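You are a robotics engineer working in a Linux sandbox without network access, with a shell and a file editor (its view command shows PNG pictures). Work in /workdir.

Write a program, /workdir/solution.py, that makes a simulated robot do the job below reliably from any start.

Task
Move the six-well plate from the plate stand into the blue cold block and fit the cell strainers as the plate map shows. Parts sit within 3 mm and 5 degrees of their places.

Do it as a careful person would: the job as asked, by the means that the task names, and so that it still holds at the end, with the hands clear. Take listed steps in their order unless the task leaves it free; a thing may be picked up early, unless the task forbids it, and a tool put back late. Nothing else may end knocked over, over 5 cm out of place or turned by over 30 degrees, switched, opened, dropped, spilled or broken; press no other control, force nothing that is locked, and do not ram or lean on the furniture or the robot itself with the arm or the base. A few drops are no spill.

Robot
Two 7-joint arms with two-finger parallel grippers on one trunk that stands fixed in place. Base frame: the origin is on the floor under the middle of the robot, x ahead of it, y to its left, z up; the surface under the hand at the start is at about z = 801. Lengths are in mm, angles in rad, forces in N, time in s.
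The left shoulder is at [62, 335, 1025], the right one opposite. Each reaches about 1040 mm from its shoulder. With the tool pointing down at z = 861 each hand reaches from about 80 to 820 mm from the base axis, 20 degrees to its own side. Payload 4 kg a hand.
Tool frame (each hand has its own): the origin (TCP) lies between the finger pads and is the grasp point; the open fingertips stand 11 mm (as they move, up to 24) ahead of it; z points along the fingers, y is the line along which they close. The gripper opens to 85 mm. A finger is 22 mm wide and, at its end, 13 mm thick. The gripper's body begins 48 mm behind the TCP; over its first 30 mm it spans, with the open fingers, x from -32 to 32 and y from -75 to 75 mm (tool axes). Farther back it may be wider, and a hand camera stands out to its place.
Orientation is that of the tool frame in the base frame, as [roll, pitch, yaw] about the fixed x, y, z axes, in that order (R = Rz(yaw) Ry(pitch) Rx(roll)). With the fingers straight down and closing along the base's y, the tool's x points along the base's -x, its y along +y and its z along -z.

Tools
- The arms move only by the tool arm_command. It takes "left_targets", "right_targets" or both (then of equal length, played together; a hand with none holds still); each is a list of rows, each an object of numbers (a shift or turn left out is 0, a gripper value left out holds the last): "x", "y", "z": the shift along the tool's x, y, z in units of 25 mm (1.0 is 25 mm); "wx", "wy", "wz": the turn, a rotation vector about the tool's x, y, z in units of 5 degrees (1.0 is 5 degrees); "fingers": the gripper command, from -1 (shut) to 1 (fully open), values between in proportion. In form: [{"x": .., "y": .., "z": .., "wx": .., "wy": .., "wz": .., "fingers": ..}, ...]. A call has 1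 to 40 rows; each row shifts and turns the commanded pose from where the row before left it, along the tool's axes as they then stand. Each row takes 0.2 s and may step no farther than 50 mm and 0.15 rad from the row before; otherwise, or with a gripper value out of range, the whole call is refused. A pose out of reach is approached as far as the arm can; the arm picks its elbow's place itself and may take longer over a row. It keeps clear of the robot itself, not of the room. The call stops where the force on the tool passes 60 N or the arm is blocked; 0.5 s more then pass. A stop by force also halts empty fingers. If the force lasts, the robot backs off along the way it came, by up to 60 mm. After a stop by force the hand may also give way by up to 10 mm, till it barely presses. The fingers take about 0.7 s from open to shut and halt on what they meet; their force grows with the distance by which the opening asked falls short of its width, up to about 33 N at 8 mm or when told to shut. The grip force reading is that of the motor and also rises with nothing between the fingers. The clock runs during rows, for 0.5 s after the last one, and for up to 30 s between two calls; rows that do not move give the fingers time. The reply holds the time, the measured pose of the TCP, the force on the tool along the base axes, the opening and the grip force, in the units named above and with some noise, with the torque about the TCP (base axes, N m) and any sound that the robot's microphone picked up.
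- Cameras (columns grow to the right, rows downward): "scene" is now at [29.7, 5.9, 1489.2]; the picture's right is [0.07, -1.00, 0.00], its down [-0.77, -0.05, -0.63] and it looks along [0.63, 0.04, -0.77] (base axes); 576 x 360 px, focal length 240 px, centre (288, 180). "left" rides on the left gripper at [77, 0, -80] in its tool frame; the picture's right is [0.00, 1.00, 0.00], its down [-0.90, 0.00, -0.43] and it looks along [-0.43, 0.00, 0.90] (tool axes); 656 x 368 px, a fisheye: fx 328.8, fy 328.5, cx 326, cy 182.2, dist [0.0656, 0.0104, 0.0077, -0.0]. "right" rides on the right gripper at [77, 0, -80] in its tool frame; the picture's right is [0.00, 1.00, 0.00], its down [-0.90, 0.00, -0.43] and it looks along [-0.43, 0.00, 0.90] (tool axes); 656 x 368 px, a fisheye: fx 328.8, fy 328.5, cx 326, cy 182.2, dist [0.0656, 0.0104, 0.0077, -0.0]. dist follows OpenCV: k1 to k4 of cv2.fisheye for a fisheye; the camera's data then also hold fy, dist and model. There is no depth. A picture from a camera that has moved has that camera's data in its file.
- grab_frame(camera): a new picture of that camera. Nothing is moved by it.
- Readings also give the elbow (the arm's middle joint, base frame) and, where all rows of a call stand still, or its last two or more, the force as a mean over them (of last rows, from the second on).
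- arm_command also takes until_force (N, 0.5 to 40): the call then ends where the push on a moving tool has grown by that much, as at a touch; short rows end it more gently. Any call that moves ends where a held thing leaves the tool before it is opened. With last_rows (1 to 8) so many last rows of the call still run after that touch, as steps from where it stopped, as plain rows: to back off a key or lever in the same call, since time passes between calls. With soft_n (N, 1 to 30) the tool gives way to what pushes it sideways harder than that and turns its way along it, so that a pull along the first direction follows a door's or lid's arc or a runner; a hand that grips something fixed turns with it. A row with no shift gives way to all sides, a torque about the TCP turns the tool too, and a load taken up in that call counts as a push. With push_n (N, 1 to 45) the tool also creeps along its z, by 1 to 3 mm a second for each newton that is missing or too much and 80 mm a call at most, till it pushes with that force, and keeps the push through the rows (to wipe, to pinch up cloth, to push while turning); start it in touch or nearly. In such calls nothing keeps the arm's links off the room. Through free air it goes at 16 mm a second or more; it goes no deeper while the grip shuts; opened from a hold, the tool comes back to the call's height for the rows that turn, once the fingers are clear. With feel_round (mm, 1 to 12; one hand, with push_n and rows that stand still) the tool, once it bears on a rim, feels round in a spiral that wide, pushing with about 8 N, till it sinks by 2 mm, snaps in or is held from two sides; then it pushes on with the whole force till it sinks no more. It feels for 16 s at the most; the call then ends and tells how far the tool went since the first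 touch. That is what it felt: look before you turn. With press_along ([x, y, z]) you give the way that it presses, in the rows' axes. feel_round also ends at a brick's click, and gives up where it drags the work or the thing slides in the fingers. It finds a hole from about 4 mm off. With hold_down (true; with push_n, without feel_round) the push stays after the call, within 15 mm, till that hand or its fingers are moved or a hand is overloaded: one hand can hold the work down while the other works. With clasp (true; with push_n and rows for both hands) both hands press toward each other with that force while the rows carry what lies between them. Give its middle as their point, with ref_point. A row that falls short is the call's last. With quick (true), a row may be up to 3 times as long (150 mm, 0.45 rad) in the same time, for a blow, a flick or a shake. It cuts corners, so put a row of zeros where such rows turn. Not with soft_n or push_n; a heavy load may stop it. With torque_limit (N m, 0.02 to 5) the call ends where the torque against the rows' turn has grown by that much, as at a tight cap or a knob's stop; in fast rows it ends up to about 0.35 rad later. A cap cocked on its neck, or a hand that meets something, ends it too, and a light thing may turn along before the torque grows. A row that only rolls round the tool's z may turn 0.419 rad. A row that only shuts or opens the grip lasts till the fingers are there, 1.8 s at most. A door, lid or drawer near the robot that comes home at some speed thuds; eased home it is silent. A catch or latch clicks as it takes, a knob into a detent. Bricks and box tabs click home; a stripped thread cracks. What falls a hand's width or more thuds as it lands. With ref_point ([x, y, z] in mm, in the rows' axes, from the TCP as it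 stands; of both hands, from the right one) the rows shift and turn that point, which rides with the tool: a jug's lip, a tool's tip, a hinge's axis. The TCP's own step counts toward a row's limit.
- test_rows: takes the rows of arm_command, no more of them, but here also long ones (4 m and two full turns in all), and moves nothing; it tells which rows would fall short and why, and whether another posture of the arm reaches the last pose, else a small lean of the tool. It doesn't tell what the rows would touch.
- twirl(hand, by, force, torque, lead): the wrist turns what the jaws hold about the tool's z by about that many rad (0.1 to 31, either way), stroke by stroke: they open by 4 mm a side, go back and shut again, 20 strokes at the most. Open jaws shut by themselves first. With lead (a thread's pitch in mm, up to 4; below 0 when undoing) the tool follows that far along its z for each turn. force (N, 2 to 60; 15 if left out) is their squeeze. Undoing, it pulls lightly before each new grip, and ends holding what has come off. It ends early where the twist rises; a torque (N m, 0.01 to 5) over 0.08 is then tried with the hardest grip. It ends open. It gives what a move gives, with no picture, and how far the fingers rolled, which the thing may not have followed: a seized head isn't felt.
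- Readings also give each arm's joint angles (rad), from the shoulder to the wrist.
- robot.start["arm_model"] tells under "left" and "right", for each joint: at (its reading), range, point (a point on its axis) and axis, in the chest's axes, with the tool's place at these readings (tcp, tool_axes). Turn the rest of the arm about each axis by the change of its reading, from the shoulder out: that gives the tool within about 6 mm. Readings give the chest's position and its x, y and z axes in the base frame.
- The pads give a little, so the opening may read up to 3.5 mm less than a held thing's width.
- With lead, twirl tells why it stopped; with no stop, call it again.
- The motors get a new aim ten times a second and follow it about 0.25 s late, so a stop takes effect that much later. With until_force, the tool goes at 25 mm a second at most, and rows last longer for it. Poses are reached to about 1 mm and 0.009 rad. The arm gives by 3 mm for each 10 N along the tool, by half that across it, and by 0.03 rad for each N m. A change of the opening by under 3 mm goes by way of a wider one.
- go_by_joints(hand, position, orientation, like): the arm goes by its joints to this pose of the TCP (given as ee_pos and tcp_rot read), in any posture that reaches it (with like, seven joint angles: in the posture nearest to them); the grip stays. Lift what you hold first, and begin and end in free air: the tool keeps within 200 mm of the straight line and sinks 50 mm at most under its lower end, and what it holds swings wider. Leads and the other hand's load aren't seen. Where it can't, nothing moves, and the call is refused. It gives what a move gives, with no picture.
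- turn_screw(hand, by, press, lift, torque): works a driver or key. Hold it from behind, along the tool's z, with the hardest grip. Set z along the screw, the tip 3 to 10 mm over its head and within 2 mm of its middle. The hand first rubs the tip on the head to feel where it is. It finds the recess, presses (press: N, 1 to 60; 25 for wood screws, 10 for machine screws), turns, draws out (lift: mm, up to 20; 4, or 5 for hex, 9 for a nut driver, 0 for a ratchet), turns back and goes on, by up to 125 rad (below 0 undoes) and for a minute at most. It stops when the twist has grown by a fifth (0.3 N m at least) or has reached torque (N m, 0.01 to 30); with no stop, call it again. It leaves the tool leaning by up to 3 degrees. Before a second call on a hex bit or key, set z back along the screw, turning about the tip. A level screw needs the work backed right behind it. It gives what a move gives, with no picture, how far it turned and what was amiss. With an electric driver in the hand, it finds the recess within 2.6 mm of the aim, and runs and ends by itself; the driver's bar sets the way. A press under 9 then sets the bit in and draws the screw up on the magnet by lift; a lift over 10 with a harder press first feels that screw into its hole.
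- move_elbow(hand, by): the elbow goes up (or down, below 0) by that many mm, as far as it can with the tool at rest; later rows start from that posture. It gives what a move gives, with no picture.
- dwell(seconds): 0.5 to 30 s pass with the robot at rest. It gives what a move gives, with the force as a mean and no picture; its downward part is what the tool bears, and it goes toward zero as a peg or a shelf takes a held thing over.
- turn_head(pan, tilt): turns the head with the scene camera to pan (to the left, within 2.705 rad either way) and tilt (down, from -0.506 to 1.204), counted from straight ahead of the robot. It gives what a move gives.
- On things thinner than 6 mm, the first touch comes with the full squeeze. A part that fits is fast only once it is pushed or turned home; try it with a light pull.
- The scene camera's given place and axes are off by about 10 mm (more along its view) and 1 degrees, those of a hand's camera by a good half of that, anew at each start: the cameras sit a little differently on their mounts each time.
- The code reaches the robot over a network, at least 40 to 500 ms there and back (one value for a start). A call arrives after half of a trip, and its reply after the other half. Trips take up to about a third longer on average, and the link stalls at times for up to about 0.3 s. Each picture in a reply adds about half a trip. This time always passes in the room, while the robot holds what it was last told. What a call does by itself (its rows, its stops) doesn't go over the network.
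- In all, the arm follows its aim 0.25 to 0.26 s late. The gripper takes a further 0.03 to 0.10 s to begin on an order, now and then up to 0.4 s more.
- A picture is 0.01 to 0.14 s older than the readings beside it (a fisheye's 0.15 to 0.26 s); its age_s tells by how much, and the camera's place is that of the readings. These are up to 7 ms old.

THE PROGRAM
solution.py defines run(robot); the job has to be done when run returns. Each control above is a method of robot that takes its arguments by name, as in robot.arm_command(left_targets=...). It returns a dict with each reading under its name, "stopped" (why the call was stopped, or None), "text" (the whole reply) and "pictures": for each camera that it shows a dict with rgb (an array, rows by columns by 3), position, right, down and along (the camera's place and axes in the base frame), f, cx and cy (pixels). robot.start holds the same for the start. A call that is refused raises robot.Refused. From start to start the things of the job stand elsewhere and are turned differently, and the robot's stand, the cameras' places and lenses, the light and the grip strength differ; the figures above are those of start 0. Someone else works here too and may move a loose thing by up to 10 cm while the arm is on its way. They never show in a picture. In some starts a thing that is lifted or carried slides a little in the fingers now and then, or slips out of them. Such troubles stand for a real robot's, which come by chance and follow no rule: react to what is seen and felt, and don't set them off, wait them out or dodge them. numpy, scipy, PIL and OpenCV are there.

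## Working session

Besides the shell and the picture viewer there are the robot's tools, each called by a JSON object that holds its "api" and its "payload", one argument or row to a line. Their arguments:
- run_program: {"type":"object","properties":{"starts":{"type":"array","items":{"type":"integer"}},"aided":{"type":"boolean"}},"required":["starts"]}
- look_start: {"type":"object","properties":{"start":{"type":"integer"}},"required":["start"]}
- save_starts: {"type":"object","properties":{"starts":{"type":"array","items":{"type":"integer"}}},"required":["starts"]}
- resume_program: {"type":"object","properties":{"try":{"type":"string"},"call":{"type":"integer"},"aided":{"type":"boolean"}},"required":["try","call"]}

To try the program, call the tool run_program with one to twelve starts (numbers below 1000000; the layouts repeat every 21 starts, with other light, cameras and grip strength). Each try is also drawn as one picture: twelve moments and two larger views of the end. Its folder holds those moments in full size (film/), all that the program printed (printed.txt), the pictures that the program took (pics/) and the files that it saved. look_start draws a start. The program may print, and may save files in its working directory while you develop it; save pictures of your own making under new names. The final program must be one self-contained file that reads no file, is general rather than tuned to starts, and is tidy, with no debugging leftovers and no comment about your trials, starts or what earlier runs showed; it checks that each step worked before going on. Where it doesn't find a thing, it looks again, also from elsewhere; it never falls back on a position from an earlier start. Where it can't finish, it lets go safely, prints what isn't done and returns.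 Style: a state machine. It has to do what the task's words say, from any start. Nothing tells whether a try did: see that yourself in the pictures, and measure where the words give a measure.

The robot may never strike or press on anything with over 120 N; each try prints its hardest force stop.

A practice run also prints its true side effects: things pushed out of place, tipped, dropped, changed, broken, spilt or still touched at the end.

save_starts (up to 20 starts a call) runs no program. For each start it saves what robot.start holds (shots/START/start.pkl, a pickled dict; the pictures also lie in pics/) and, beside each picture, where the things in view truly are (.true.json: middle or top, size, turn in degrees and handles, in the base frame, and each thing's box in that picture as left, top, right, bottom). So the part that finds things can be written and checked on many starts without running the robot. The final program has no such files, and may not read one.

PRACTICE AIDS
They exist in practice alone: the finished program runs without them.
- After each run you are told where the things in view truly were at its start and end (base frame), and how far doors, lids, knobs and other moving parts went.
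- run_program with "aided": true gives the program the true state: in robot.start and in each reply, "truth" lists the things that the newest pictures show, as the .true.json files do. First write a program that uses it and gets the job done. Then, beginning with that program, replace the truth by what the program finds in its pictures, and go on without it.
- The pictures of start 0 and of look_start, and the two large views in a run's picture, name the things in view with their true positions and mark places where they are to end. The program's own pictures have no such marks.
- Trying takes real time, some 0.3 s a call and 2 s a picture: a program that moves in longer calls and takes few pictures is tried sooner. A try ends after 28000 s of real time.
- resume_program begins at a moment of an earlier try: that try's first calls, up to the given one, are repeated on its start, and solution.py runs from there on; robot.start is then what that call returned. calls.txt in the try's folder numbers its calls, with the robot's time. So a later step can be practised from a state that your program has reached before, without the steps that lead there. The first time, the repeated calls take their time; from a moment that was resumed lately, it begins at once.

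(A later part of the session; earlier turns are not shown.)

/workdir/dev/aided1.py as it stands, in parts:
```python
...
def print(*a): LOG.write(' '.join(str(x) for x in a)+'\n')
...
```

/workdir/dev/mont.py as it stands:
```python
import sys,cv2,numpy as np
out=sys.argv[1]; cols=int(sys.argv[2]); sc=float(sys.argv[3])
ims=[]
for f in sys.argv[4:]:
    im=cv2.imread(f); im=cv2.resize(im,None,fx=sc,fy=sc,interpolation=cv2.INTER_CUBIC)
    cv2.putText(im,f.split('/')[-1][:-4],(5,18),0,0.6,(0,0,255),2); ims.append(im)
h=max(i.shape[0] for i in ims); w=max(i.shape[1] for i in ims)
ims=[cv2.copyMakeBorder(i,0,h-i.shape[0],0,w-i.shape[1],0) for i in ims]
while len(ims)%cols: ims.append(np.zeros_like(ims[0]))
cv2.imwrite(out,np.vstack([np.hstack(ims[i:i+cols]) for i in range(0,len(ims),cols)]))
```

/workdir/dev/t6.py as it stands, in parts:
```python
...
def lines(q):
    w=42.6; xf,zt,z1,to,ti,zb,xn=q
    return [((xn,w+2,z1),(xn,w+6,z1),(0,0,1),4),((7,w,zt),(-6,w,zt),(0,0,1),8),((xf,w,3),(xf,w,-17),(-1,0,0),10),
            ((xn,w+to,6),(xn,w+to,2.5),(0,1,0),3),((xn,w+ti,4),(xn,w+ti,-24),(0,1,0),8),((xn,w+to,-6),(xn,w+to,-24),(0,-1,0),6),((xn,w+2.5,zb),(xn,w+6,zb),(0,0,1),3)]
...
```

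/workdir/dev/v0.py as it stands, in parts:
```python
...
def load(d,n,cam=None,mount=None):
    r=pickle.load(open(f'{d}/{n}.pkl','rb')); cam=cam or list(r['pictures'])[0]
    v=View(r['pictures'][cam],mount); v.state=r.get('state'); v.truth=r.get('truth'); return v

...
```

View /workdir/pics/m1.png

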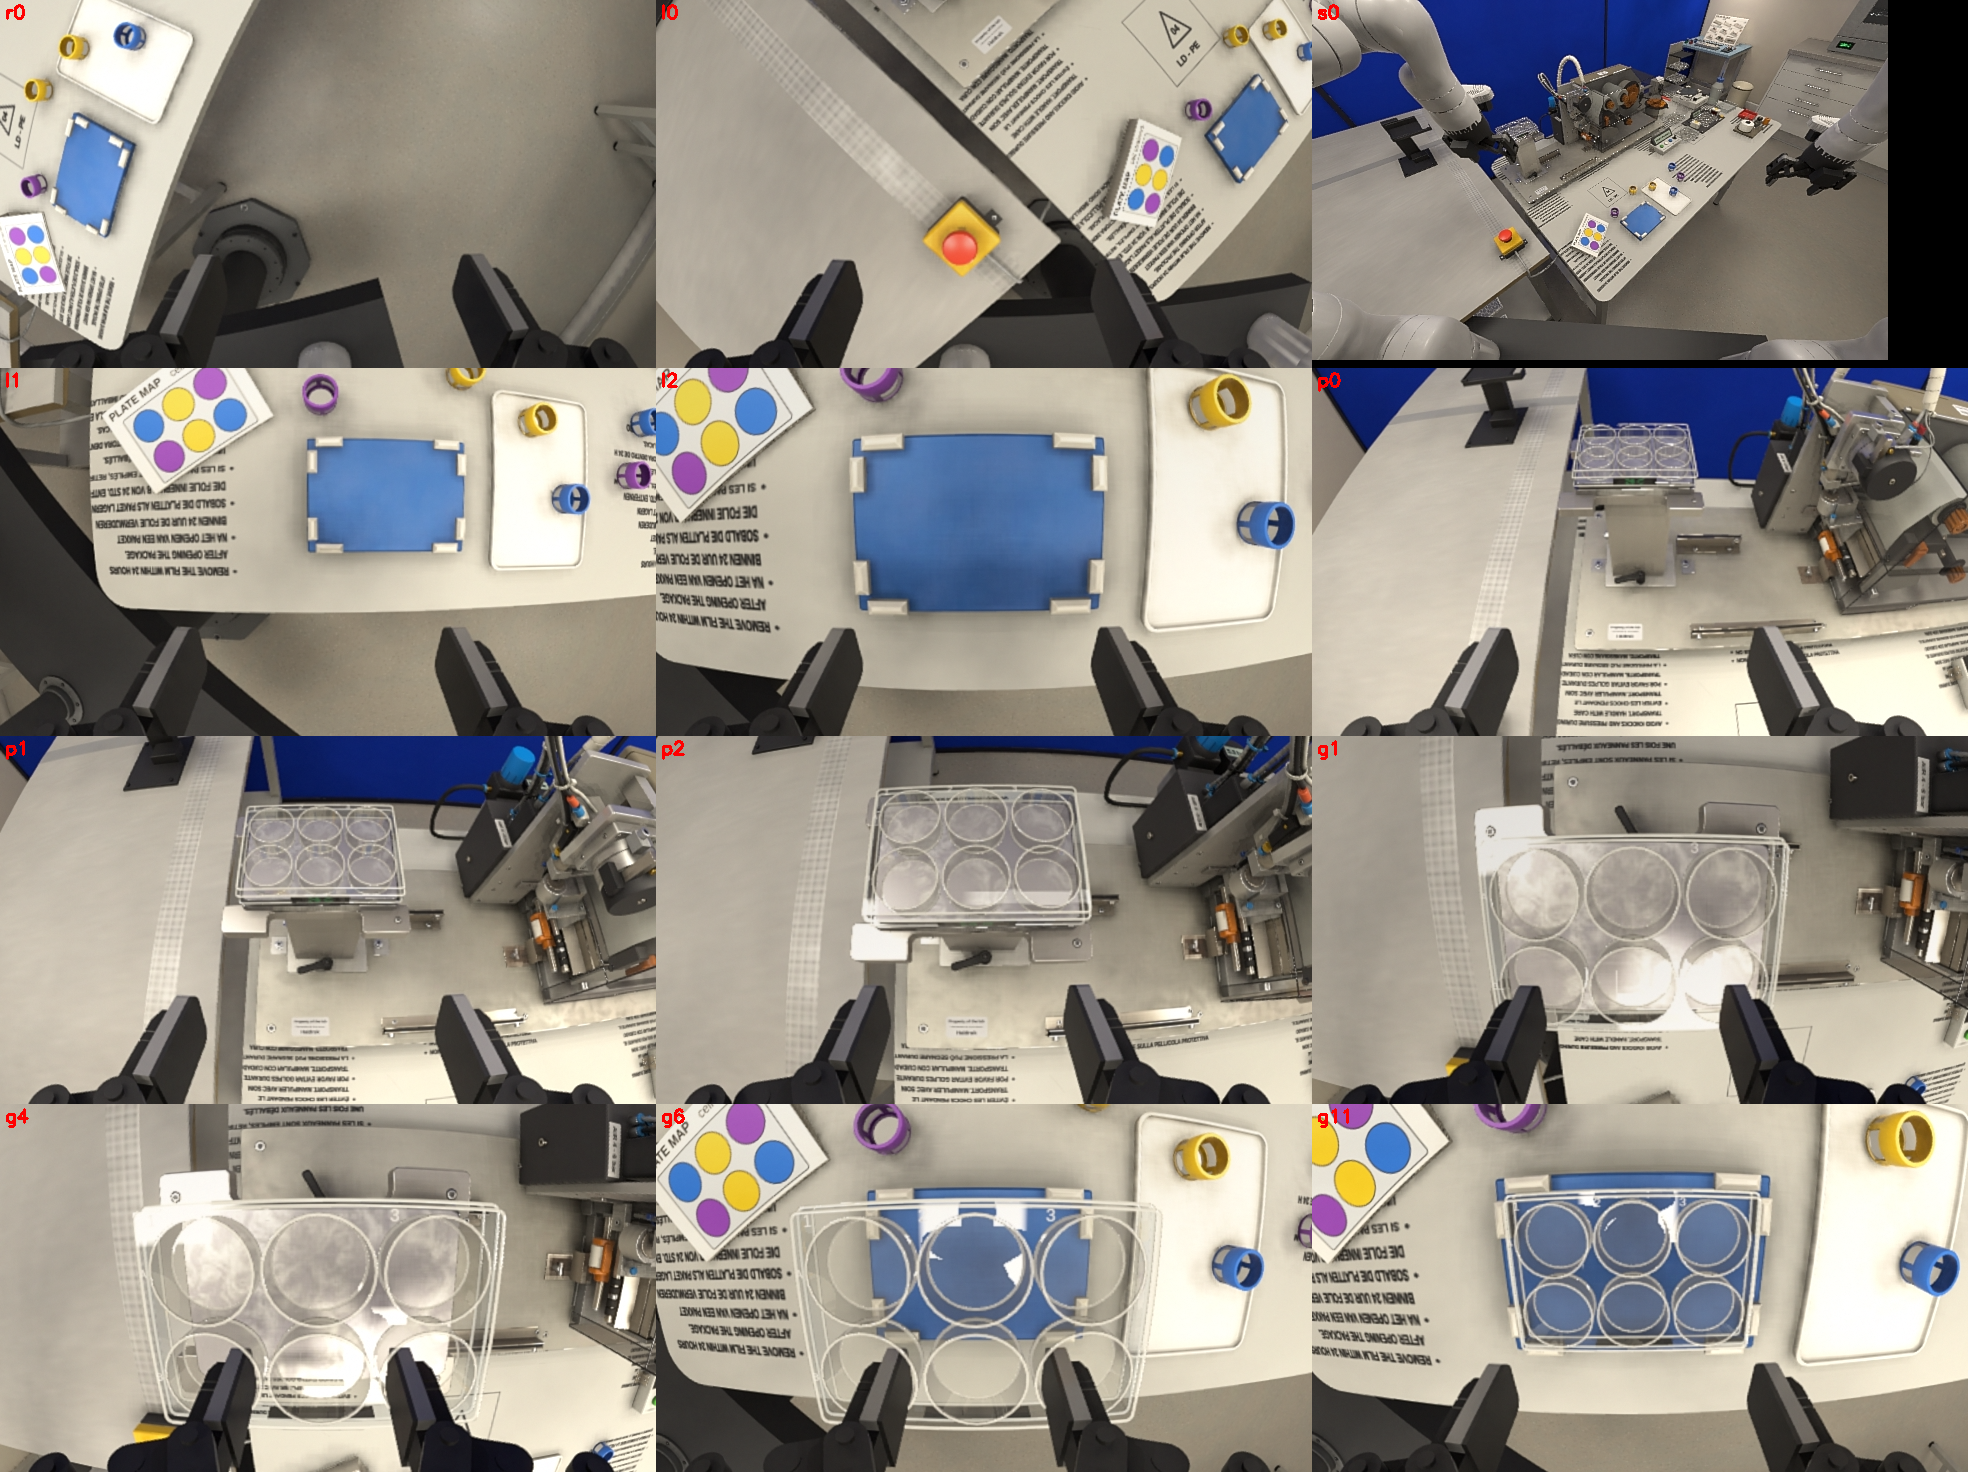

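View /workdir/start0/pics/000_scene.png

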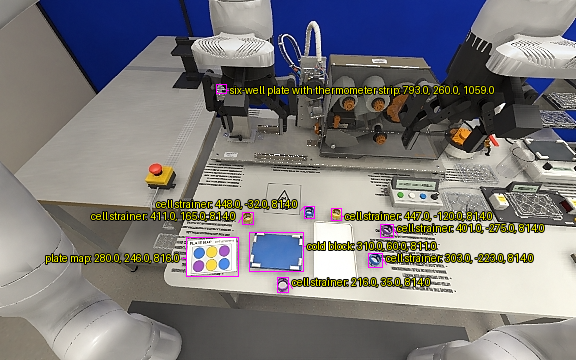

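```bash
cd /workdir && python dev/mont.py pics/m1.png 3 1.0 runs/007_start6/{r1,k0a,k0b,k0c,k0d,k0e,k4a,k4b,k4c,k4d,f0,f1}.png; python - <<'E'
import pickle
r=pickle.load(open('runs/007_start6/k4a.pkl','rb'))
print(r.keys()); print({k:v for k,v in r['pictures']['right'].items() if k!='rgb'})
for t in r['truth']: print(t)
print(r['state'].keys())
E
```

```text
dict_keys(['stopped', 'text', 'taken', 'truth', 'pictures', 'state'])
{'position': array([758.1, -61.9, 997.1]), 'right': array([ 0.364 , -0.9314, -0.0019]), 'down': array([-0.8426, -0.3302,  0.4255]), 'along': array([-0.3969, -0.1533, -0.9049]), 'f': 328.8, 'cx': 326.0, 'cy': 182.2, 'fy': 328.5, 'dist': array([ 0.0656,  0.0104,  0.0077, -0.    ]), 'model': 'fisheye', 'age_s': 0.239}
{'name': 'six-well plate with thermometer strip', 'centre': [495.0, -56.0, 825.0], 'size': [128.0, 86.0, 20.0], 'yaw': -45.0, 'tilt': 0, 'foot_top_z': [815.0, 835.0]}
{'name': 'cell strainer', 'centre': [453.0, -41.0, 833.0], 'size': [31.0, 31.0, 29.0], 'yaw': -18.0, 'tilt': 0, 'foot_top_z': [818.0, 847.0]}
{'name': 'cell strainer', 'centre': [509.0, -97.0, 833.0], 'size': [31.0, 31.0, 29.0], 'yaw': 76.0, 'tilt': 0, 'foot_top_z': [818.0, 847.0]}
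{'name': 'cell strainer', 'centre': [480.0, -69.0, 833.0], 'size': [31.0, 31.0, 29.0], 'yaw': 171.0, 'tilt': 0, 'foot_top_z': [818.0, 847.0]}
{'name': 'cell strainer', 'centre': [508.0, -43.0, 833.0], 'size': [31.0, 31.0, 29.0], 'yaw': 108.0, 'tilt': 0, 'foot_top_z': [818.0, 847.0]}
{'name': 'cell strainer', 'centre': [687.0, -89.0, 818.0], 'size': [31.0, 31.0, 29.0], 'yaw': -25.0, 'tilt': 0, 'foot_top_z': [804.0, 833.0]}
{'name': 'cell strainer', 'centre': [628.0, -223.0, 818.0], 'size': [31.0, 31.0, 29.0], 'yaw': 93.0, 'tilt': 0, 'foot_top_z': [804.0, 833.0]}
{'name': 'strainer tray', 'centre': [654.0, -151.0, 804.0], 'size': [122.0, 184.0, 9.0], 'yaw': -46.0, 'tilt': 0, 'foot_top_z': [800.0, 809.0]}
{'name': 'cold block', 'centre': [495.0, -56.0, 811.0], 'size': [148.0, 104.0, 23.0], 'yaw': -45.0, 'tilt': 0, 'foot_top_z': [800.0, 823.0]}
{'name': 'emergency stop button', 'centre': [349.0, 393.0, 897.0], 'handles': [[349.0, 393.0, 904.0]], 'moves': 'slides', 'axis': [0.0, 0.0, -1.0], 'now': 0.0, 'shut_open': [0.0, 6.0]}
{'name': 'apply button', 'centre': [931.0, -184.0, 834.0], 'handles': [[931.0, -184.0, 837.0]], 'moves': 'slides', 'axis': [0.0, 0.0, -1.0], 'now': -0.0, 'shut_open': [0.0, 4.0]}
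{'name': 'feed button', 'centre': [958.0, -211.0, 834.0], 'handles': [[958.0, -211.0, 837.0]], 'moves': 'slides', 'axis': [0.0, 0.0, -1.0], 'now': -0.0, 'shut_open': [0.0, 4.0]}
{'name': 'print head', 'centre': [950.0, 148.0, 961.0], 'moves': 'slides', 'axis': [0.0, 0.0, 1.0], 'now': -0.0, 'shut_open': [0.0, 10.0]}
{'name': 'printer cover', 'centre': [1033.0, -10.0, 1012.0], 'handles': [[978.0, -12.0, 969.0]], 'moves': 'turns', 'axis': [-0.71, 0.71, 0.0], 'pivot': [1086.0, 97.0, 1120.0], 'now': -0.0, 'shut_open': [0.0, 165.0]}
{'name': 'pinch roller lever', 'centre': [915.0, 200.0, 886.0], 'handles': [[911.0, 207.0, 897.0]], 'moves': 'turns', 'axis': [-0.71, -0.71, 0.0], 'pivot': [921.0, 196.0, 884.0], 'now': 0.0, 'shut_open': [0.0, 50.0]}
{'name': 'plate map', 'centre': [353.0, 40.0, 816.0], 'size': [140.0, 92.0, 32.0], 'yaw': -34.0, 'tilt': 0, 'foot_top_z': [800.0, 832.0]}
dict_keys(['stopped', 'text', 't', 'left_ee_pos', 'left_tcp_rot', 'left_wrist_force', 'left_mean force', 'left_torque', 'left_width', 'left_finger_force', 'left_joint angles', 'left_elbow', 'right_ee_pos', 'right_tcp_rot', 'right_wrist_force', 'right_mean force', 'right_torque', 'right_width', 'right_finger_force', 'right_joint angles', 'right_elbow', 'chest position', 'chest axes', 'head pan, tilt', 'truth'])
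```

View /workdir/pics/m1.png

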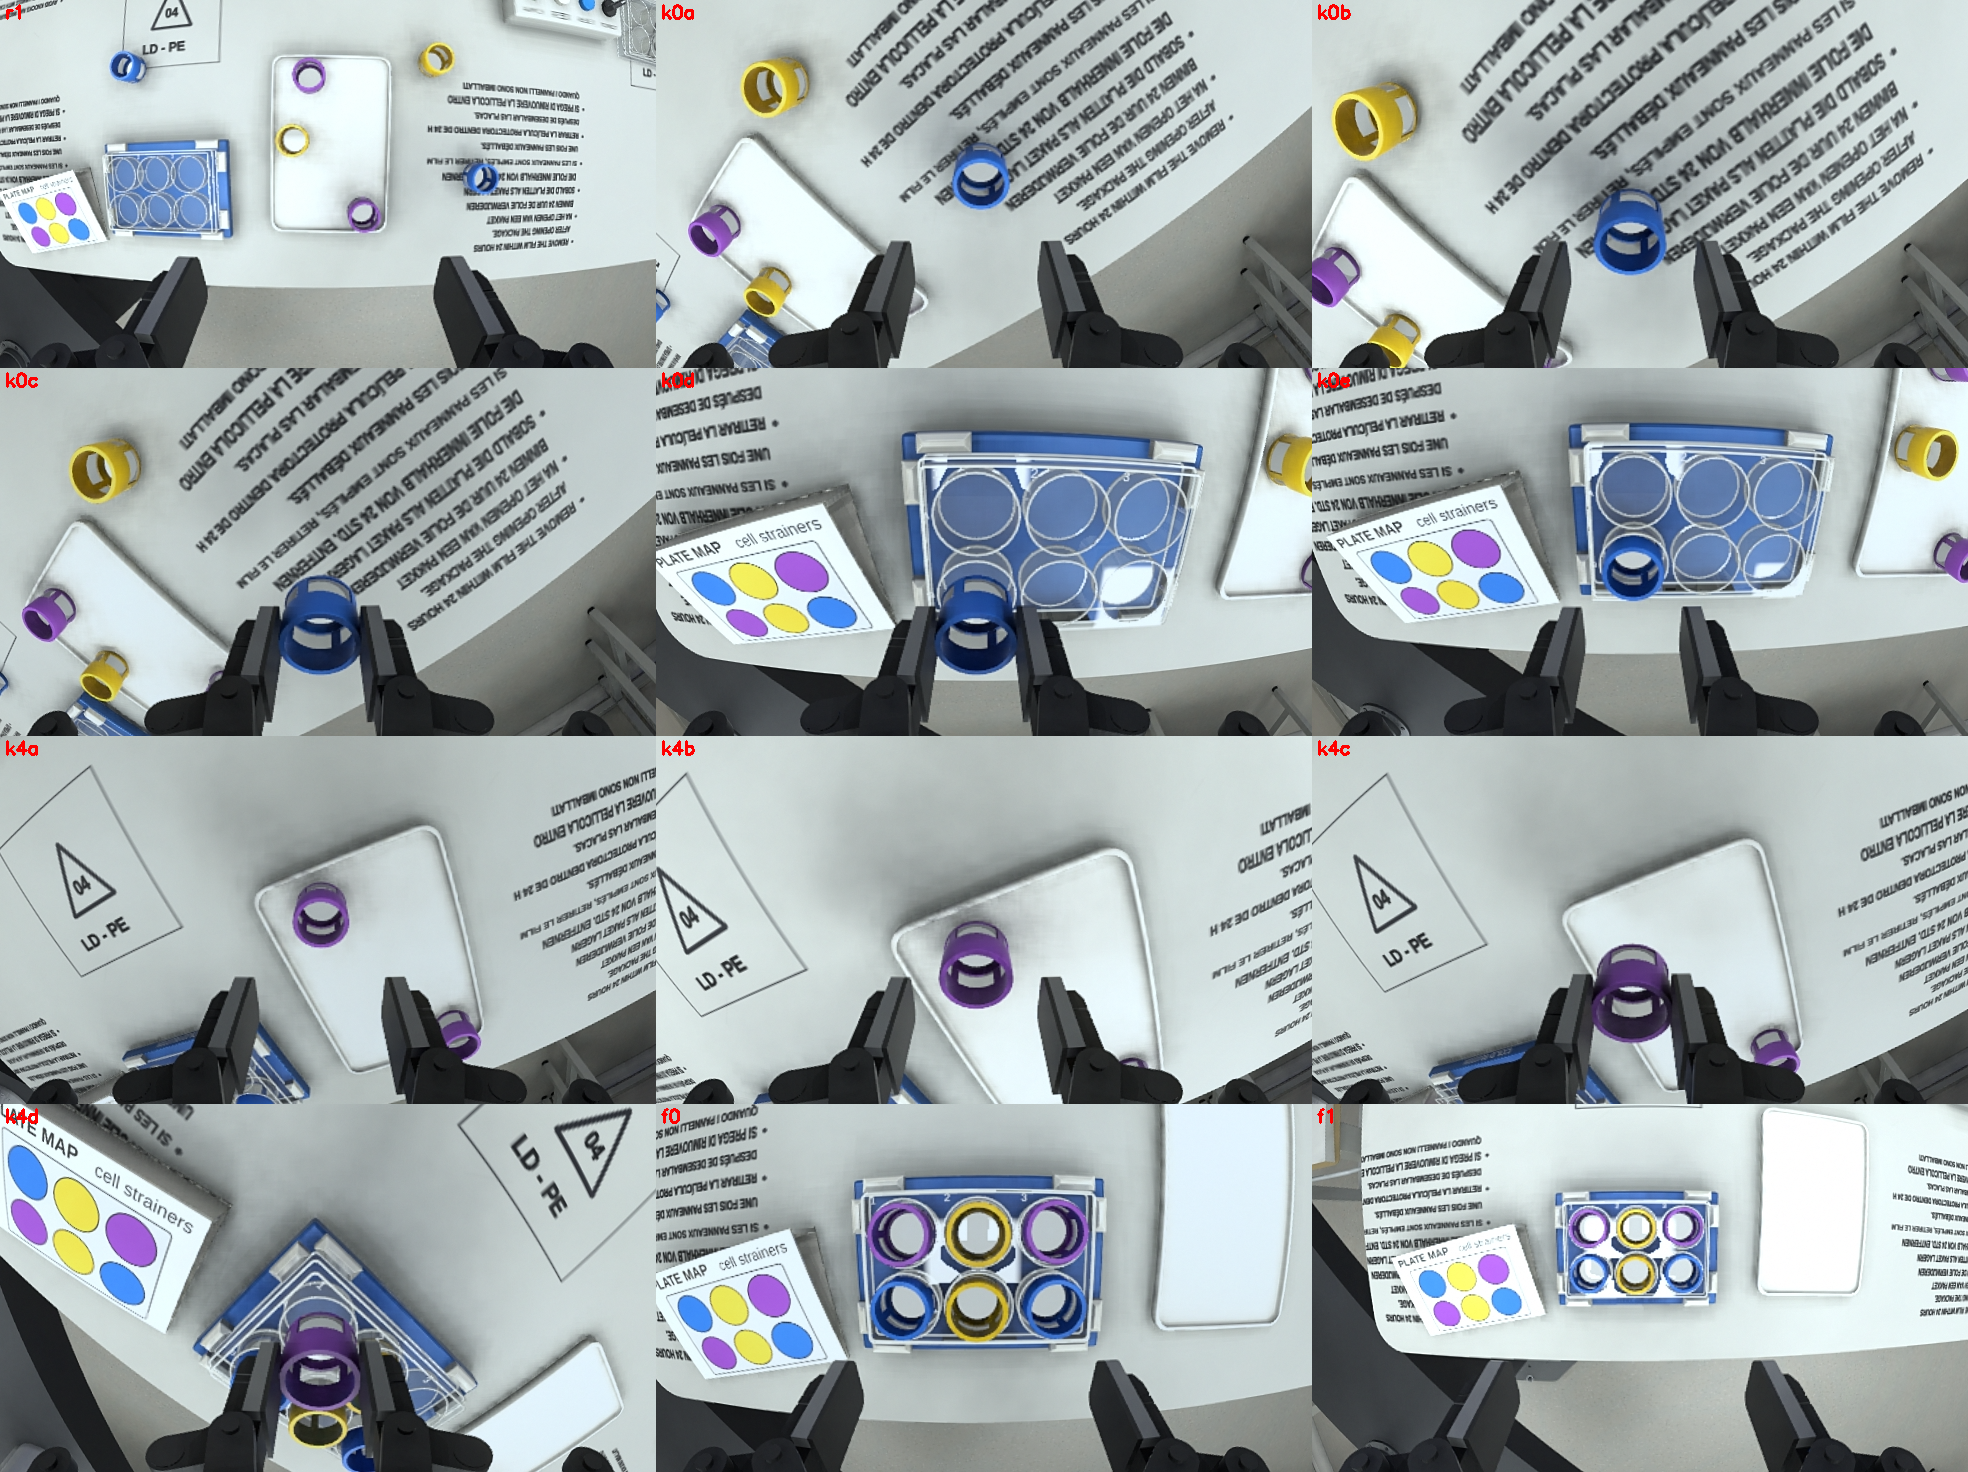

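```bash
cd /workdir && ls runs/007_start1/pics | head -8; cat runs/007_start1/pics/$(ls runs/007_start1/pics | grep json | head -1); head -12 runs/007_start1/calls.txt | cut -c1-200; python - <<'E'
import cv2,numpy as np
o=[]
for f,c in [('runs/007_start6/k0b.png',(318,232)),('runs/007_start6/k0c.png',(320,255)),('runs/007_start6/k0b.png',(65,122)),('runs/007_start1/k2b.png',(326,225)),('runs/007_start10/k3c.png',(326,255)),('runs/007_start19/k1b.png',(326,225))]:
    im=cv2.imread(f); o.append(cv2.resize(cv2.getRectSubPix(im,(130,130),c),None,fx=4,fy=4,interpolation=cv2.INTER_CUBIC))
cv2.imwrite('pics/z.png',np.vstack([np.hstack(o[:3]),np.hstack(o[3:])]))
E
```

```text
000_left.json
000_left.png
000_right.json
000_right.png
000_scene.json
000_scene.png
004_right.json
004_right.png
{"position": [283.4, 108.8, 1304.0], "right": [-0.003, 1.0, -0.0008], "down": [0.9025, 0.0032, 0.4306], "along": [0.4306, 0.0005, -0.9025], "f": 328.8, "cx": 326.0, "cy": 182.2, "fy": 328.5, "dist": [0.0656, 0.0104, 0.0077, -0.0], "model": "fisheye", "age_s": 0.221}1 7.9 s go_by_joints
2 8.9 s dwell
3 9.0 s grab_frame
4 17.2 s go_by_joints
5 18.2 s dwell
6 18.3 s grab_frame
7 19.4 s dwell
8 19.4 s grab_frame
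9 22.6 s arm_command
10 23.6 s dwell
11 23.7 s grab_frame
12 25.2 s arm_command
```

View /workdir/pics/z.png

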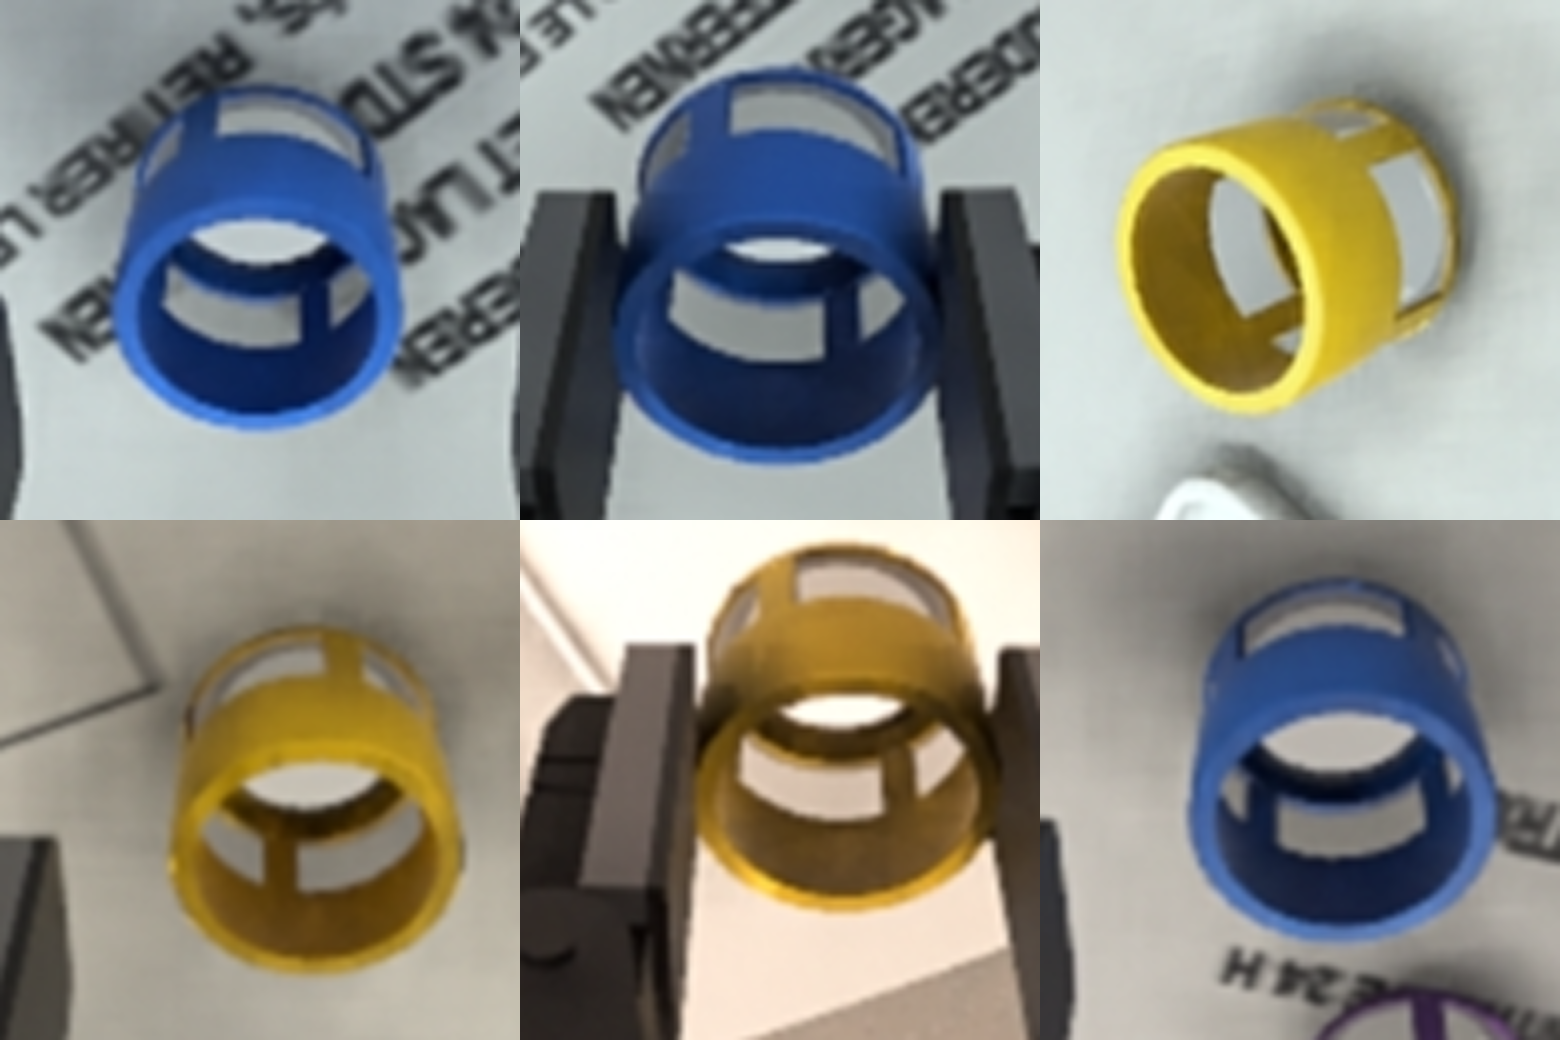

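```bash
mkdir -p /workdir/src && cd /workdir/src && cat > a_geometry.py <<'E'
"""Moves the six-well plate from its stand into the cold block and fits the cell strainers as the plate map shows.

The left hand carries the plate and the right hand the strainers. Each thing is found by fitting its outline to
pictures, and is looked at again just before it is taken or set down. Lengths are in mm and angles in rad; a pose is
a 4 x 4 matrix in the base frame.
"""
import itertools
import math
from collections import Counter, namedtuple

import cv2
import numpy as np
from scipy.optimize import least_squares
from scipy.spatial.transform import Rotation

# ---------------------------------------------------------------------------------------------------- dimensions

BENCH_Z = 800.0
UP = np.array([0.0, 0.0, 1.0])
HUES = {'blue': 218.0, 'yellow': 48.0, 'purple': 286.0}

# The origin of each part is the middle of its top; x runs along its short side, away from the robot.
BLOCK_HALF = (52.0, 74.0)
BLOCK_HEIGHT = 15.0
PLATE_HALF = (42.2, 63.4)
PLATE_HEIGHT = 20.3
STAND_HEIGHT = 248.0
WELL_PITCH = 39.1
STRAINER_RADIUS = 15.5
STRAINER_HEIGHT = 29.0

# ------------------------------------------------------------------------------------------------------ geometry


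def frame(position=(0, 0, 0), rotation=np.eye(3)):
    pose = np.eye(4)
    pose[:3, :3], pose[:3, 3] = rotation, position
    return pose


def shift(x=0.0, y=0.0, z=0.0):
    return frame((x, y, z))


def turn(x=0.0, y=0.0, z=0.0):
    return frame(rotation=Rotation.from_rotvec([x, y, z]).as_matrix())


def level(position, yaw):
    return frame(position) @ turn(z=yaw)


def inverse(pose):
    return np.linalg.inv(pose)


def carry(pose, points):
    return np.asarray(points, float) @ pose[:3, :3].T + pose[:3, 3]


def spot(pose):
    return pose[:3, 3]


def yaw_of(pose):
    return math.atan2(pose[1, 0], pose[0, 0])


def tilt_of(pose):
    return math.acos(np.clip(pose[2, 2], -1, 1))


def wrap(angle, period=2 * math.pi):
    return (angle + period / 2) % period - period / 2


def apart(a, b):
    """The level distance between two poses."""
    return float(np.linalg.norm(a[:2, 3] - b[:2, 3]))


def grid(*axes):
    return np.array(list(itertools.product(*axes)), float)


def span(half, step):
    count = round(half / step)
    return step * np.arange(-count, count + 1)

E
cat > b_view.py <<'E'

# ------------------------------------------------------------------------------------------------------ pictures


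def sample(image, pixels):
    pixels = np.asarray(pixels, np.float32)
    rows = pixels.reshape(len(pixels), -1, 2)
    values = cv2.remap(image, rows, None, cv2.INTER_CUBIC, borderMode=cv2.BORDER_REPLICATE)
    return values.reshape(pixels.shape[:-1])


def blur(image, sigma):
    return cv2.GaussianBlur(image, (0, 0), sigma)


class View:
    """A picture, balanced so that the bench is about 1 in each colour, with its camera's pose and lens."""

    def __init__(self, picture, pose):
        self.pose = pose
        self.focal = np.array([picture['f'], picture.get('fy', picture['f'])], float)
        self.centre = np.array([picture['cx'], picture['cy']], float)
        self.fisheye = picture['dist'] if picture.get('model') == 'fisheye' else None
        rgb = np.asarray(picture['rgb'], np.float32)
        high, low = rgb.max(2), rgb.min(2)
        neutral = (high - low < 0.3 * high) & (high >= np.percentile(high, 40)) & (high < 250)
        rgb = rgb / (np.median(rgb[neutral], axis=0) if neutral.sum() > 500 else np.float32(220))
        self.grey = rgb.mean(2)
        self.hue, saturation, self.value = cv2.split(cv2.cvtColor(rgb, cv2.COLOR_RGB2HSV))
        self.chroma = saturation * self.value
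        self.clear = np.zeros(self.grey.shape, np.uint8)
        self.clear[3:-3, 3:-3] = 1

    def _bend(self, angle):
        return 1 + sum(k * angle ** (2 * n + 2) for n, k in enumerate(self.fisheye))

    def project(self, points):
        local = (np.asarray(points, float) - spot(self.pose)) @ self.pose[:3, :3]
        if self.fisheye is None:
            scale = 1 / np.maximum(local[..., 2], 1.0)
        else:
            radius = np.maximum(np.hypot(local[..., 0], local[..., 1]), 1e-9)
            angle = np.arctan2(radius, local[..., 2])
            scale = angle * self._bend(angle) / radius
        return np.clip(local[..., :2] * scale[..., None] * self.focal + self.centre, -5000, 5000)

    def on_plane(self, pixels, z):
        """Where the rays through these pixels meet the level z."""
        flat = (np.asarray(pixels, float) - self.centre) / self.focal
        if self.fisheye is not None:
            angle = radius = np.maximum(np.linalg.norm(flat, axis=-1, keepdims=True), 1e-9)
            for _ in range(12):
                angle = radius / self._bend(angle)
            flat = flat * np.tan(angle) / radius
        rays = flat @ self.pose[:3, :2].T + self.pose[:3, 2]
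        return spot(self.pose) + rays * (z - self.pose[2, 3]) / np.minimum(rays[..., 2:], -1e-3)

    def shows(self, pixels):
        column, row = np.moveaxis(np.rint(pixels).astype(int), -1, 0)
        height, width = self.clear.shape
        return self.clear[np.clip(row, 0, height - 1), np.clip(column, 0, width - 1)] > 0

    def cover(self, points):
        """The mask of the picture's part that a convex body with these corners covers."""
        mask = np.zeros_like(self.clear)
        cv2.fillConvexPoly(mask, cv2.convexHull(np.rint(self.project(points)).astype(np.int32)), 1)
        return mask > 0

    def tint(self, colour):
        """How strongly each pixel has this colour."""
        near = np.clip(2 - np.abs(wrap(self.hue - HUES[colour], 360)) / 18, 0, 1)
        return (self.chroma * near / (0.35 + 0.65 * self.value)).astype(np.float32)

    def plan(self, image, middle, half, step):
        """The image as seen from above on the level of middle (x by rows, y by columns), and those points."""
        offsets = span(half, step)
        points = np.stack(np.broadcast_arrays(offsets[:, None], offsets[None, :], 0.0), -1) + middle
        pixels = self.project(points)
        return sample(image, pixels) * self.shows(pixels), points


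def steps(image, sigma=0.8):
    """A response to edges at which the image rises along the given normals."""
    down, right = np.gradient(blur(image, sigma))
    return lambda pixels, normals: sample(right, pixels) * normals[..., 0] + sample(down, pixels) * normals[..., 1]


def thin_lines(view):
    return blur(view.grey, 0.7) - blur(view.grey, 2.5)


def ridges(image):
    """A response to the bright lines of an image of thin lines."""
    return lambda pixels, normals: sample(image, pixels)

# ---------------------------------------------------------------------------------------------- fitting outlines


# An outline has a row for each of its points: the point, its tangent and the way in which the image rises there.
Fit = namedtuple('Fit', 'pose support')


def line(start, end, rise, count):
    along = np.subtract(end, start) / math.dist(start, end)
    return np.array([[point, along, rise] for point in np.linspace(start, end, count)])


def arc(radius, z, angles, outward=1, middle=(0, 0)):
    out = np.column_stack([np.cos(angles), np.sin(angles), np.zeros(len(angles))])
    return np.stack([radius * out + (*middle, z), np.cross(UP, out), outward * out], 1)


def rectangle(half_x, half_y, z, part=0.85, count=14):
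    sides = []
    for s in (1, -1):
        sides.append(line((s * half_x, -part * half_y, z), (s * half_x, part * half_y, z), (-s, 0, 0), count))
        sides.append(line((-part * half_x, s * half_y, z), (part * half_x, s * half_y, z), (0, -s, 0), count))
    return np.vstack(sides)


def trace(view, outline, pose):
    """The outline's pixels and its normals in the picture."""
    points = outline[:, 0]
    pixels, ahead, aside = (view.project(carry(pose, points + 0.3 * way)) for way in (0, outline[:, 1], outline[:, 2]))
    normals = (ahead - pixels)[:, ::-1] * (1, -1)
    normals /= np.linalg.norm(normals, axis=1, keepdims=True) + 1e-9
    return pixels, normals * np.where(((aside - pixels) * normals).sum(1) < 0, -1, 1)[:, None]


def outline_for(view, shape, pose):
    return shape(carry(inverse(pose), spot(view.pose)))


def search(view, response, shape, poses, offsets, cap):
    """Of the poses, each shifted along its own axes by each offset, the one whose outline shows best."""
    best = Fit(poses[0], -math.inf)
    for pose in poses:
        outline = outline_for(view, shape, pose)
        _, normals = trace(view, outline, pose)
        pixels = view.project(carry(pose, outline[:, :1] + offsets))
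        scores = (np.clip(response(pixels, normals[:, None]) / cap, -1, 1) * view.shows(pixels)).mean(0)
        if scores.max() > best.support:
            best = Fit(pose @ frame(offsets[scores.argmax()]), scores.max())
    return best


def marks(view, response, outline, pose, reach, floor):
    """For the outline's points in view: the points, their normals and the strongest edge within reach of each."""
    pixels, normals = trace(view, outline, pose)
    offsets = span(reach, 0.25)
    profiles = response(pixels[:, None] + normals[:, None] * offsets[:, None], normals[:, None])
    peak = profiles.argmax(1)
    shown = view.shows(pixels)
    found = shown & (peak > 0) & (peak < len(offsets) - 1) & (profiles.max(1) > floor)
    return outline[found, 0], normals[found], (pixels + normals * offsets[peak, None])[found], shown.sum()


def fit(looks, shape, guess, spread, reaches, floor):
    """Fits a shape to pairs of view and response. Spread says how far the guess may be off along and about its axes.

    The support is the share of the points in view that end on an edge.
    """
    def moved(change):
        change = change * spread
        return guess @ frame(change[:3]) @ turn(*change[3:])

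    def misses(change, found):
        pose = moved(change)
        return np.concatenate([((view.project(carry(pose, points)) - edges) * normals).sum(1)
                               for (view, _), (points, normals, edges, _) in zip(looks, found)])

    def costs(change, found):
        scaled = misses(change, found) / 0.5
        return np.concatenate([np.sign(scaled) * np.sqrt(np.log1p(scaled ** 2)), change])

    change = np.zeros(6)
    for reach in reaches:
        pose = moved(change)
        found = [marks(view, response, outline_for(view, shape, pose), pose, reach, floor) for view, response in looks]
        change = least_squares(costs, change, args=(found,), max_nfev=25).x
    in_view = max(sum(shown for *_, shown in found), 0.3 * len(looks) * len(outline_for(looks[0][0], shape, guess)))
    return Fit(moved(change), float((np.abs(misses(change, found)) < 1.0).sum() / in_view))

# ---------------------------------------------------------------------------------------------- the hand cameras


def finger_edges():
    """Edges of the fully open fingers in the tool frame."""
    y = 42.6
    edges = np.vstack([
        line((11, y + 2, 7.34), (11, y + 6, 7.34), (0, 0, 1), 4),
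        line((7, y, 10.76), (-6, y, 10.76), (0, 0, 1), 8),
        line((-11, y, 3), (-11, y, -17), (-1, 0, 0), 10),
        line((11, y + 6.49, 6), (11, y + 6.49, 2.5), (0, 1, 0), 3),
        line((11, y + 1.41, 4), (11, y + 1.41, -24), (0, 1, 0), 8),
        line((11, y + 6.49, -6), (11, y + 6.49, -24), (0, -1, 0), 6),
        line((11, y + 2.5, -26.74), (11, y + 6, -26.74), (0, 0, 1), 3)])
    return np.vstack([edges, edges * (1, -1, 1)])


NOMINAL_MOUNT = shift(77, 0, -80) @ turn(y=-math.radians(25.5)) @ turn(z=math.pi / 2)


def find_mount(pictures):
    """The camera's pose in the tool frame, from pictures of the fully open fingers."""
    views = [View(picture, np.eye(4)) for picture in pictures]
    edges = finger_edges() @ NOMINAL_MOUNT[:3, :3]
    edges[:, 0] += spot(inverse(NOMINAL_MOUNT))
    mean = np.mean([np.sqrt(view.grey) for view in views], axis=0)
    guess = search(views[0], steps(mean, 1.5), lambda eye: edges,
                   [frame((0, 0, z)) @ turn(z=roll) for z in span(24, 1.5) for roll in span(0.016, 0.016)],
                   grid(span(12, 0.5), span(12, 0.5), [0]), 0.02)
    found = fit([(view, steps(view.grey)) for view in views], lambda eye: edges, guess.pose,
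                (5, 5, 5, 0.02, 0.02, 0.02), (4, 3, 2, 2), 0.008)
    return Fit(NOMINAL_MOUNT @ inverse(found.pose), found.support)


def fingertip(width):
    """How far the fingertips stand ahead of the TCP at this opening."""
    return math.sqrt(57.15 ** 2 - (width / 2 - 5) ** 2) - 32.1


def hand_view(picture, tool, mount, width):
    view = View(picture, tool @ mount)
    tip = fingertip(width)
    for side in (1, -1):
        pad = grid((-11.5, 11.5), side * (width / 2 + np.array([0, 8])), (tip, tip - 40))
        links = grid((-14, 14), side * (width / 2 + np.array([4, 40])), (tip - 34, tip - 55))
        back = grid((-8, 8), side * (width / 2 + np.array([4, 15])), (tip - 4, tip - 40))
        for body in (pad, links, back):
            view.clear[view.cover(carry(tool, body))] = 0
    return view

E
cat > ../dev/lib.py <<'E'
import glob, pickle, json, time, os
exec(''.join(open(f).read() for f in sorted(glob.glob('/workdir/src/[a-z]_*.py'))))
np.set_printoptions(suppress=True,precision=2,linewidth=190)
def raw(d,n):
    r=pickle.load(open(f'/workdir/runs/{d}/{n}.pkl','rb')); cam=list(r['pictures'])[0]
    return r['pictures'][cam],cam,r['state'],r['truth']
def tool_of(st,cam): return frame(st[cam+'_ee_pos'],Rotation.from_euler('xyz',st[cam+'_tcp_rot']).as_matrix())
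MF='/workdir/dev/mounts.pkl'
MOUNTS=pickle.load(open(MF,'rb')) if os.path.exists(MF) else {}
def load(d,n):
    pic,cam,st,truth=raw(d,n)
    if cam=='scene':
        v=View(pic,frame(pic['position'],np.column_stack([pic['right'],pic['down'],pic['along']])))
    else:
        t=tool_of(st,cam); v=hand_view(pic,t,MOUNTS[int(d.split('start')[1]),cam],st[cam+'_width']); v.tool=t
    v.rgb=pic['rgb']; v.truth=truth; v.state=st; return v
def things(v,name): return [t for t in v.truth if t['name'].startswith(name)]
def m6(m):
    d=inverse(NOMINAL_MOUNT)@m; return np.r_[spot(d),np.degrees(Rotation.from_matrix(d[:3,:3]).as_rotvec())]
def draw(v,items,scale=3,centre=None,size=None):
    im=cv2.resize(np.ascontiguousarray(v.rgb[:,:,::-1]),None,fx=scale,fy=scale,interpolation=cv2.INTER_CUBIC)
    for shape,pose in items:
        u,_=trace(v,outline_for(v,shape,pose),pose)
        for p,s in zip(u,v.shows(u)): cv2.circle(im,tuple(int(x) for x in (p+.5)*scale),1,(0,0,255) if s else (0,255,0),-1)
    if centre is not None:
        c=(v.project(centre)+.5)*scale; im=cv2.getRectSubPix(im,size,(float(c[0]),float(c[1])))
    return im
def tile(ims,cols,name='/workdir/pics/z.png'):
    ims=list(ims)
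    while len(ims)%cols: ims.append(np.zeros_like(ims[0]))
    cv2.imwrite(name,np.vstack([np.hstack(ims[i:i+cols]) for i in range(0,len(ims),cols)]))
E
cd ../dev && cat > u1.py <<'E'
from lib import *
print(NOMINAL_MOUNT)
M=pickle.load(open('M.pkl','rb')); out={}
for s in (0,4,14,8):
    for cam in('left','right'):
        t=time.time(); f=find_mount([raw(f'005_start{s}',f'{cam[0]}c{i}')[0] for i in range(6)]); out[s,cam]=f.pose
        mv=M[s,cam[0]].copy(); mv[3:]=np.degrees(mv[3:])
        print(s,cam,round(f.support,2),m6(f.pose),m6(f.pose)-mv,round(time.time()-t,1))
for s in (1,6,10,19):
    for cam,ns in(('left',['l0','l1','l2','p0','p1']),('right',['r0','r1','f0','f1'])):
        f=find_mount([raw(f'007_start{s}',n)[0] for n in ns]); out[s,cam]=f.pose; print(s,cam,round(f.support,2),m6(f.pose))
for s in range(21):
    st=pickle.load(open(f'../shots/{s}/start.pkl','rb'))
    for cam in('left','right'):
        f=find_mount([st['pictures'][cam]]); print(s,cam,round(f.support,2),m6(f.pose),m6(f.pose)-m6(out[s,cam]) if (s,cam) in out else '')
        out.setdefault((s,cam),f.pose)
pickle.dump(out,open(MF,'wb'))
E
python u1.py
```

```text
[[  0.    -0.9   -0.43  77.  ]
 [  1.     0.     0.     0.  ]
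 [  0.    -0.43   0.9  -80.  ]
 [  0.     0.     0.     1.  ]]
0 left 0.93 [ 1.69 -0.83  3.65  0.24 -0.18  0.24] [-0.58 -0.21  0.84  0.16  0.1  -0.15] 5.0
0 right 0.97 [-0.17 -0.3   3.12  0.26  0.39 -0.2 ] [ 0.62 -0.28  1.25  0.06 -0.08 -0.02] 4.4
4 left 0.97 [ 2.08 -0.22 -1.47  0.07  0.47  0.65] [-0.78  0.77  0.18  0.3   0.14 -0.13] 4.7Traceback (most recent call last):
  File "/workdir/dev/u1.py", line 7, in <module>
    mv=M[s,cam[0]].copy(); mv[3:]=np.degrees(mv[3:])
       ~^^^^^^^^^^
KeyError: (4, 'r')
```

```bash
cd /workdir/dev && sed -i "s/mv=M\[s,cam\[0\]\].copy()/mv=M.get((s,cam[0]),np.zeros(6)).copy()/" u1.py && python u1.py | tail -n +8
```

```text
4 right 0.99 [ -1.89   6.85 -12.85   0.44   0.03  -0.18] [ -1.89   6.85 -12.85   0.44   0.03  -0.18] 5.7
14 left 0.91 [-4.5   1.64  6.48  0.28  0.69 -0.68] [ 0.08  0.82 -0.42  0.15 -0.08  0.08] 5.0
14 right 0.93 [-5.44  0.4  14.61  0.1  -0.44 -0.02] [-0.07  0.42 -0.29  0.02 -0.11  0.37] 5.5
8 left 0.98 [-0.19  2.37 15.75 -0.67  0.19  0.22] [-0.72  0.9  -0.25  0.22  0.15 -0.04] 5.6
8 right 0.98 [ 1.75 -2.55 -7.88 -0.17  0.1  -0.8 ] [-0.26  0.73  0.49  0.19  0.15 -0.17] 4.7
1 left 0.94 [ 1.62 -3.96  3.12 -0.02  0.34  0.28]
1 right 0.92 [-5.62 -2.69  1.19 -0.03  0.08 -0.07]
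6 left 0.95 [-4.18 -1.63  5.87  0.16 -0.57 -0.21]
6 right 0.89 [ 1.86 -2.76  1.32  0.27  0.3   0.19]
10 left 0.93 [ 1.77 -1.11  5.1   0.58  0.51 -0.48]
10 right 0.92 [-6.72  0.79 -7.24 -0.35 -0.11 -0.48]
19 left 0.94 [ 4.18 -1.89  1.82 -0.73 -0.56 -0.36]
19 right 0.95 [-3.46  1.5  10.79  0.52  0.09  0.48]
0 left 0.96 [ 1.95 -0.85  3.64  0.22 -0.28  0.3 ] [ 0.27 -0.02 -0.01 -0.02 -0.1   0.07]
0 right 0.98 [-0.02 -0.48  3.17  0.14  0.34 -0.16] [ 0.15 -0.17  0.06 -0.12 -0.05  0.05]
1 left 0.93 [ 1.62 -3.84  3.11  0.05  0.36  0.27] [ 0.    0.11 -0.01  0.06  0.01 -0.  ]
1 right 0.99 [-5.65 -2.49  1.45  0.09  0.11 -0.05] [-0.02  0.2   0.26  0.12  0.03  0.02]
2 left 1.0 [-5.12 -1.05  2.99  0.29 -0.76 -0.43] 
2 right 0.99 [ 0.16  0.72  4.86  0.32  0.06 -0.13] 
3 left 0.95 [-3.21  2.33  0.12 -0.04 -0.05 -0.13] 
3 right 0.99 [-0.63  5.44 -5.88 -0.62  0.67  0.49] 
4 left 0.99 [ 2.   -0.26 -1.45  0.05  0.53  0.67] [-0.07 -0.03  0.02 -0.02  0.06  0.01]
4 right 0.95 [ -1.59   6.55 -12.82   0.27  -0.08  -0.1 ] [ 0.3  -0.3   0.03 -0.17 -0.11  0.08]
5 left 0.99 [ 0.94  2.74  1.22 -0.07  0.22 -0.11] 
5 right 0.96 [-1.63  1.34  3.85  0.29  0.83 -0.07] 
6 left 1.0 [-4.2  -1.56  5.9   0.2  -0.55 -0.21] [-0.02  0.07  0.03  0.05  0.02  0.  ]
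6 right 0.96 [ 1.87 -2.71  1.51  0.31  0.3   0.21] [0.   0.06 0.19 0.04 0.   0.02]
7 left 0.99 [-4.58  0.72  0.44  0.04  0.31  0.51] 
7 right 0.98 [-1.42  6.8   2.52 -0.06  0.66 -0.16] 
8 left 0.96 [-0.22  2.37 15.76 -0.67  0.22  0.22] [-0.03  0.01  0.01  0.    0.03  0.01]
8 right 0.99 [ 1.88 -2.67 -7.87 -0.24  0.04 -0.78] [ 0.14 -0.12  0.01 -0.08 -0.06  0.03]
9 left 0.98 [-0.04 -1.94  3.91 -0.25  0.27 -0.08] 
9 right 0.98 [ 3.16  0.67  7.35  0.26  0.37 -0.09] 
10 left 0.98 [ 1.94 -0.99  5.06  0.66  0.46 -0.44] [ 0.16  0.12 -0.04  0.08 -0.06  0.04]
10 right 1.0 [-6.78  0.88 -7.13 -0.3  -0.09 -0.49] [-0.07  0.08  0.11  0.05  0.02 -0.01]
11 left 1.0 [ 2.08  2.94 -7.85 -0.22  0.75  0.08] 
11 right 0.98 [-0.33 -0.66 -3.4  -0.21  0.4   0.24] 
12 left 0.95 [ 1.17  3.45 -0.04  0.82  0.32 -0.07] 
12 right 0.99 [ 2.13  0.64 -4.06 -0.14 -0.22 -0.42] 
13 left 0.96 [ 1.54  0.71  3.35  0.31 -0.51  0.32] 
13 right 0.95 [-0.88  0.52  9.03  0.94  0.48 -0.23] 
14 left 0.99 [-4.57  1.67  6.46  0.29  0.72 -0.68] [-0.07  0.02 -0.02  0.02  0.04 -0.01]
14 right 0.99 [-5.37  0.36 14.61  0.07 -0.48 -0.  ] [ 0.07 -0.04 -0.   -0.04 -0.03  0.01]
15 left 0.98 [ 0.82 -1.28 -1.31  0.51  0.28 -0.55] 
15 right 1.0 [-4.53 -6.2  -4.67  0.02 -0.15 -0.35] 
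16 left 0.98 [-2.65  1.4  -4.96  0.08 -0.42 -0.47] 
16 right 0.99 [  2.49   3.4  -10.24  -0.12   0.5   -0.35] 
17 left 0.99 [-2.96 -1.79 -1.62  0.26  0.01  0.26] 
17 right 0.96 [-0.94  3.71  3.94  0.41  0.48 -0.1 ] 
18 left 0.99 [ 3.45 -3.73  0.29 -0.11  0.44 -0.37] 
18 right 0.99 [-6.96 -2.05  0.69  0.27  0.09 -0.03] 
19 left 0.92 [ 4.44 -1.67  1.77 -0.58 -0.66 -0.29] [ 0.26  0.22 -0.06  0.15 -0.11  0.07]
19 right 0.94 [-3.42  1.38 10.76  0.43  0.06  0.47] [ 0.04 -0.12 -0.02 -0.08 -0.02 -0.01]
20 left 0.98 [-3.2  -4.99 -7.24  0.6   0.43 -0.41] 
20 right 0.95 [-0.24  4.2   6.12 -0.48  0.18 -0.3 ] 
```

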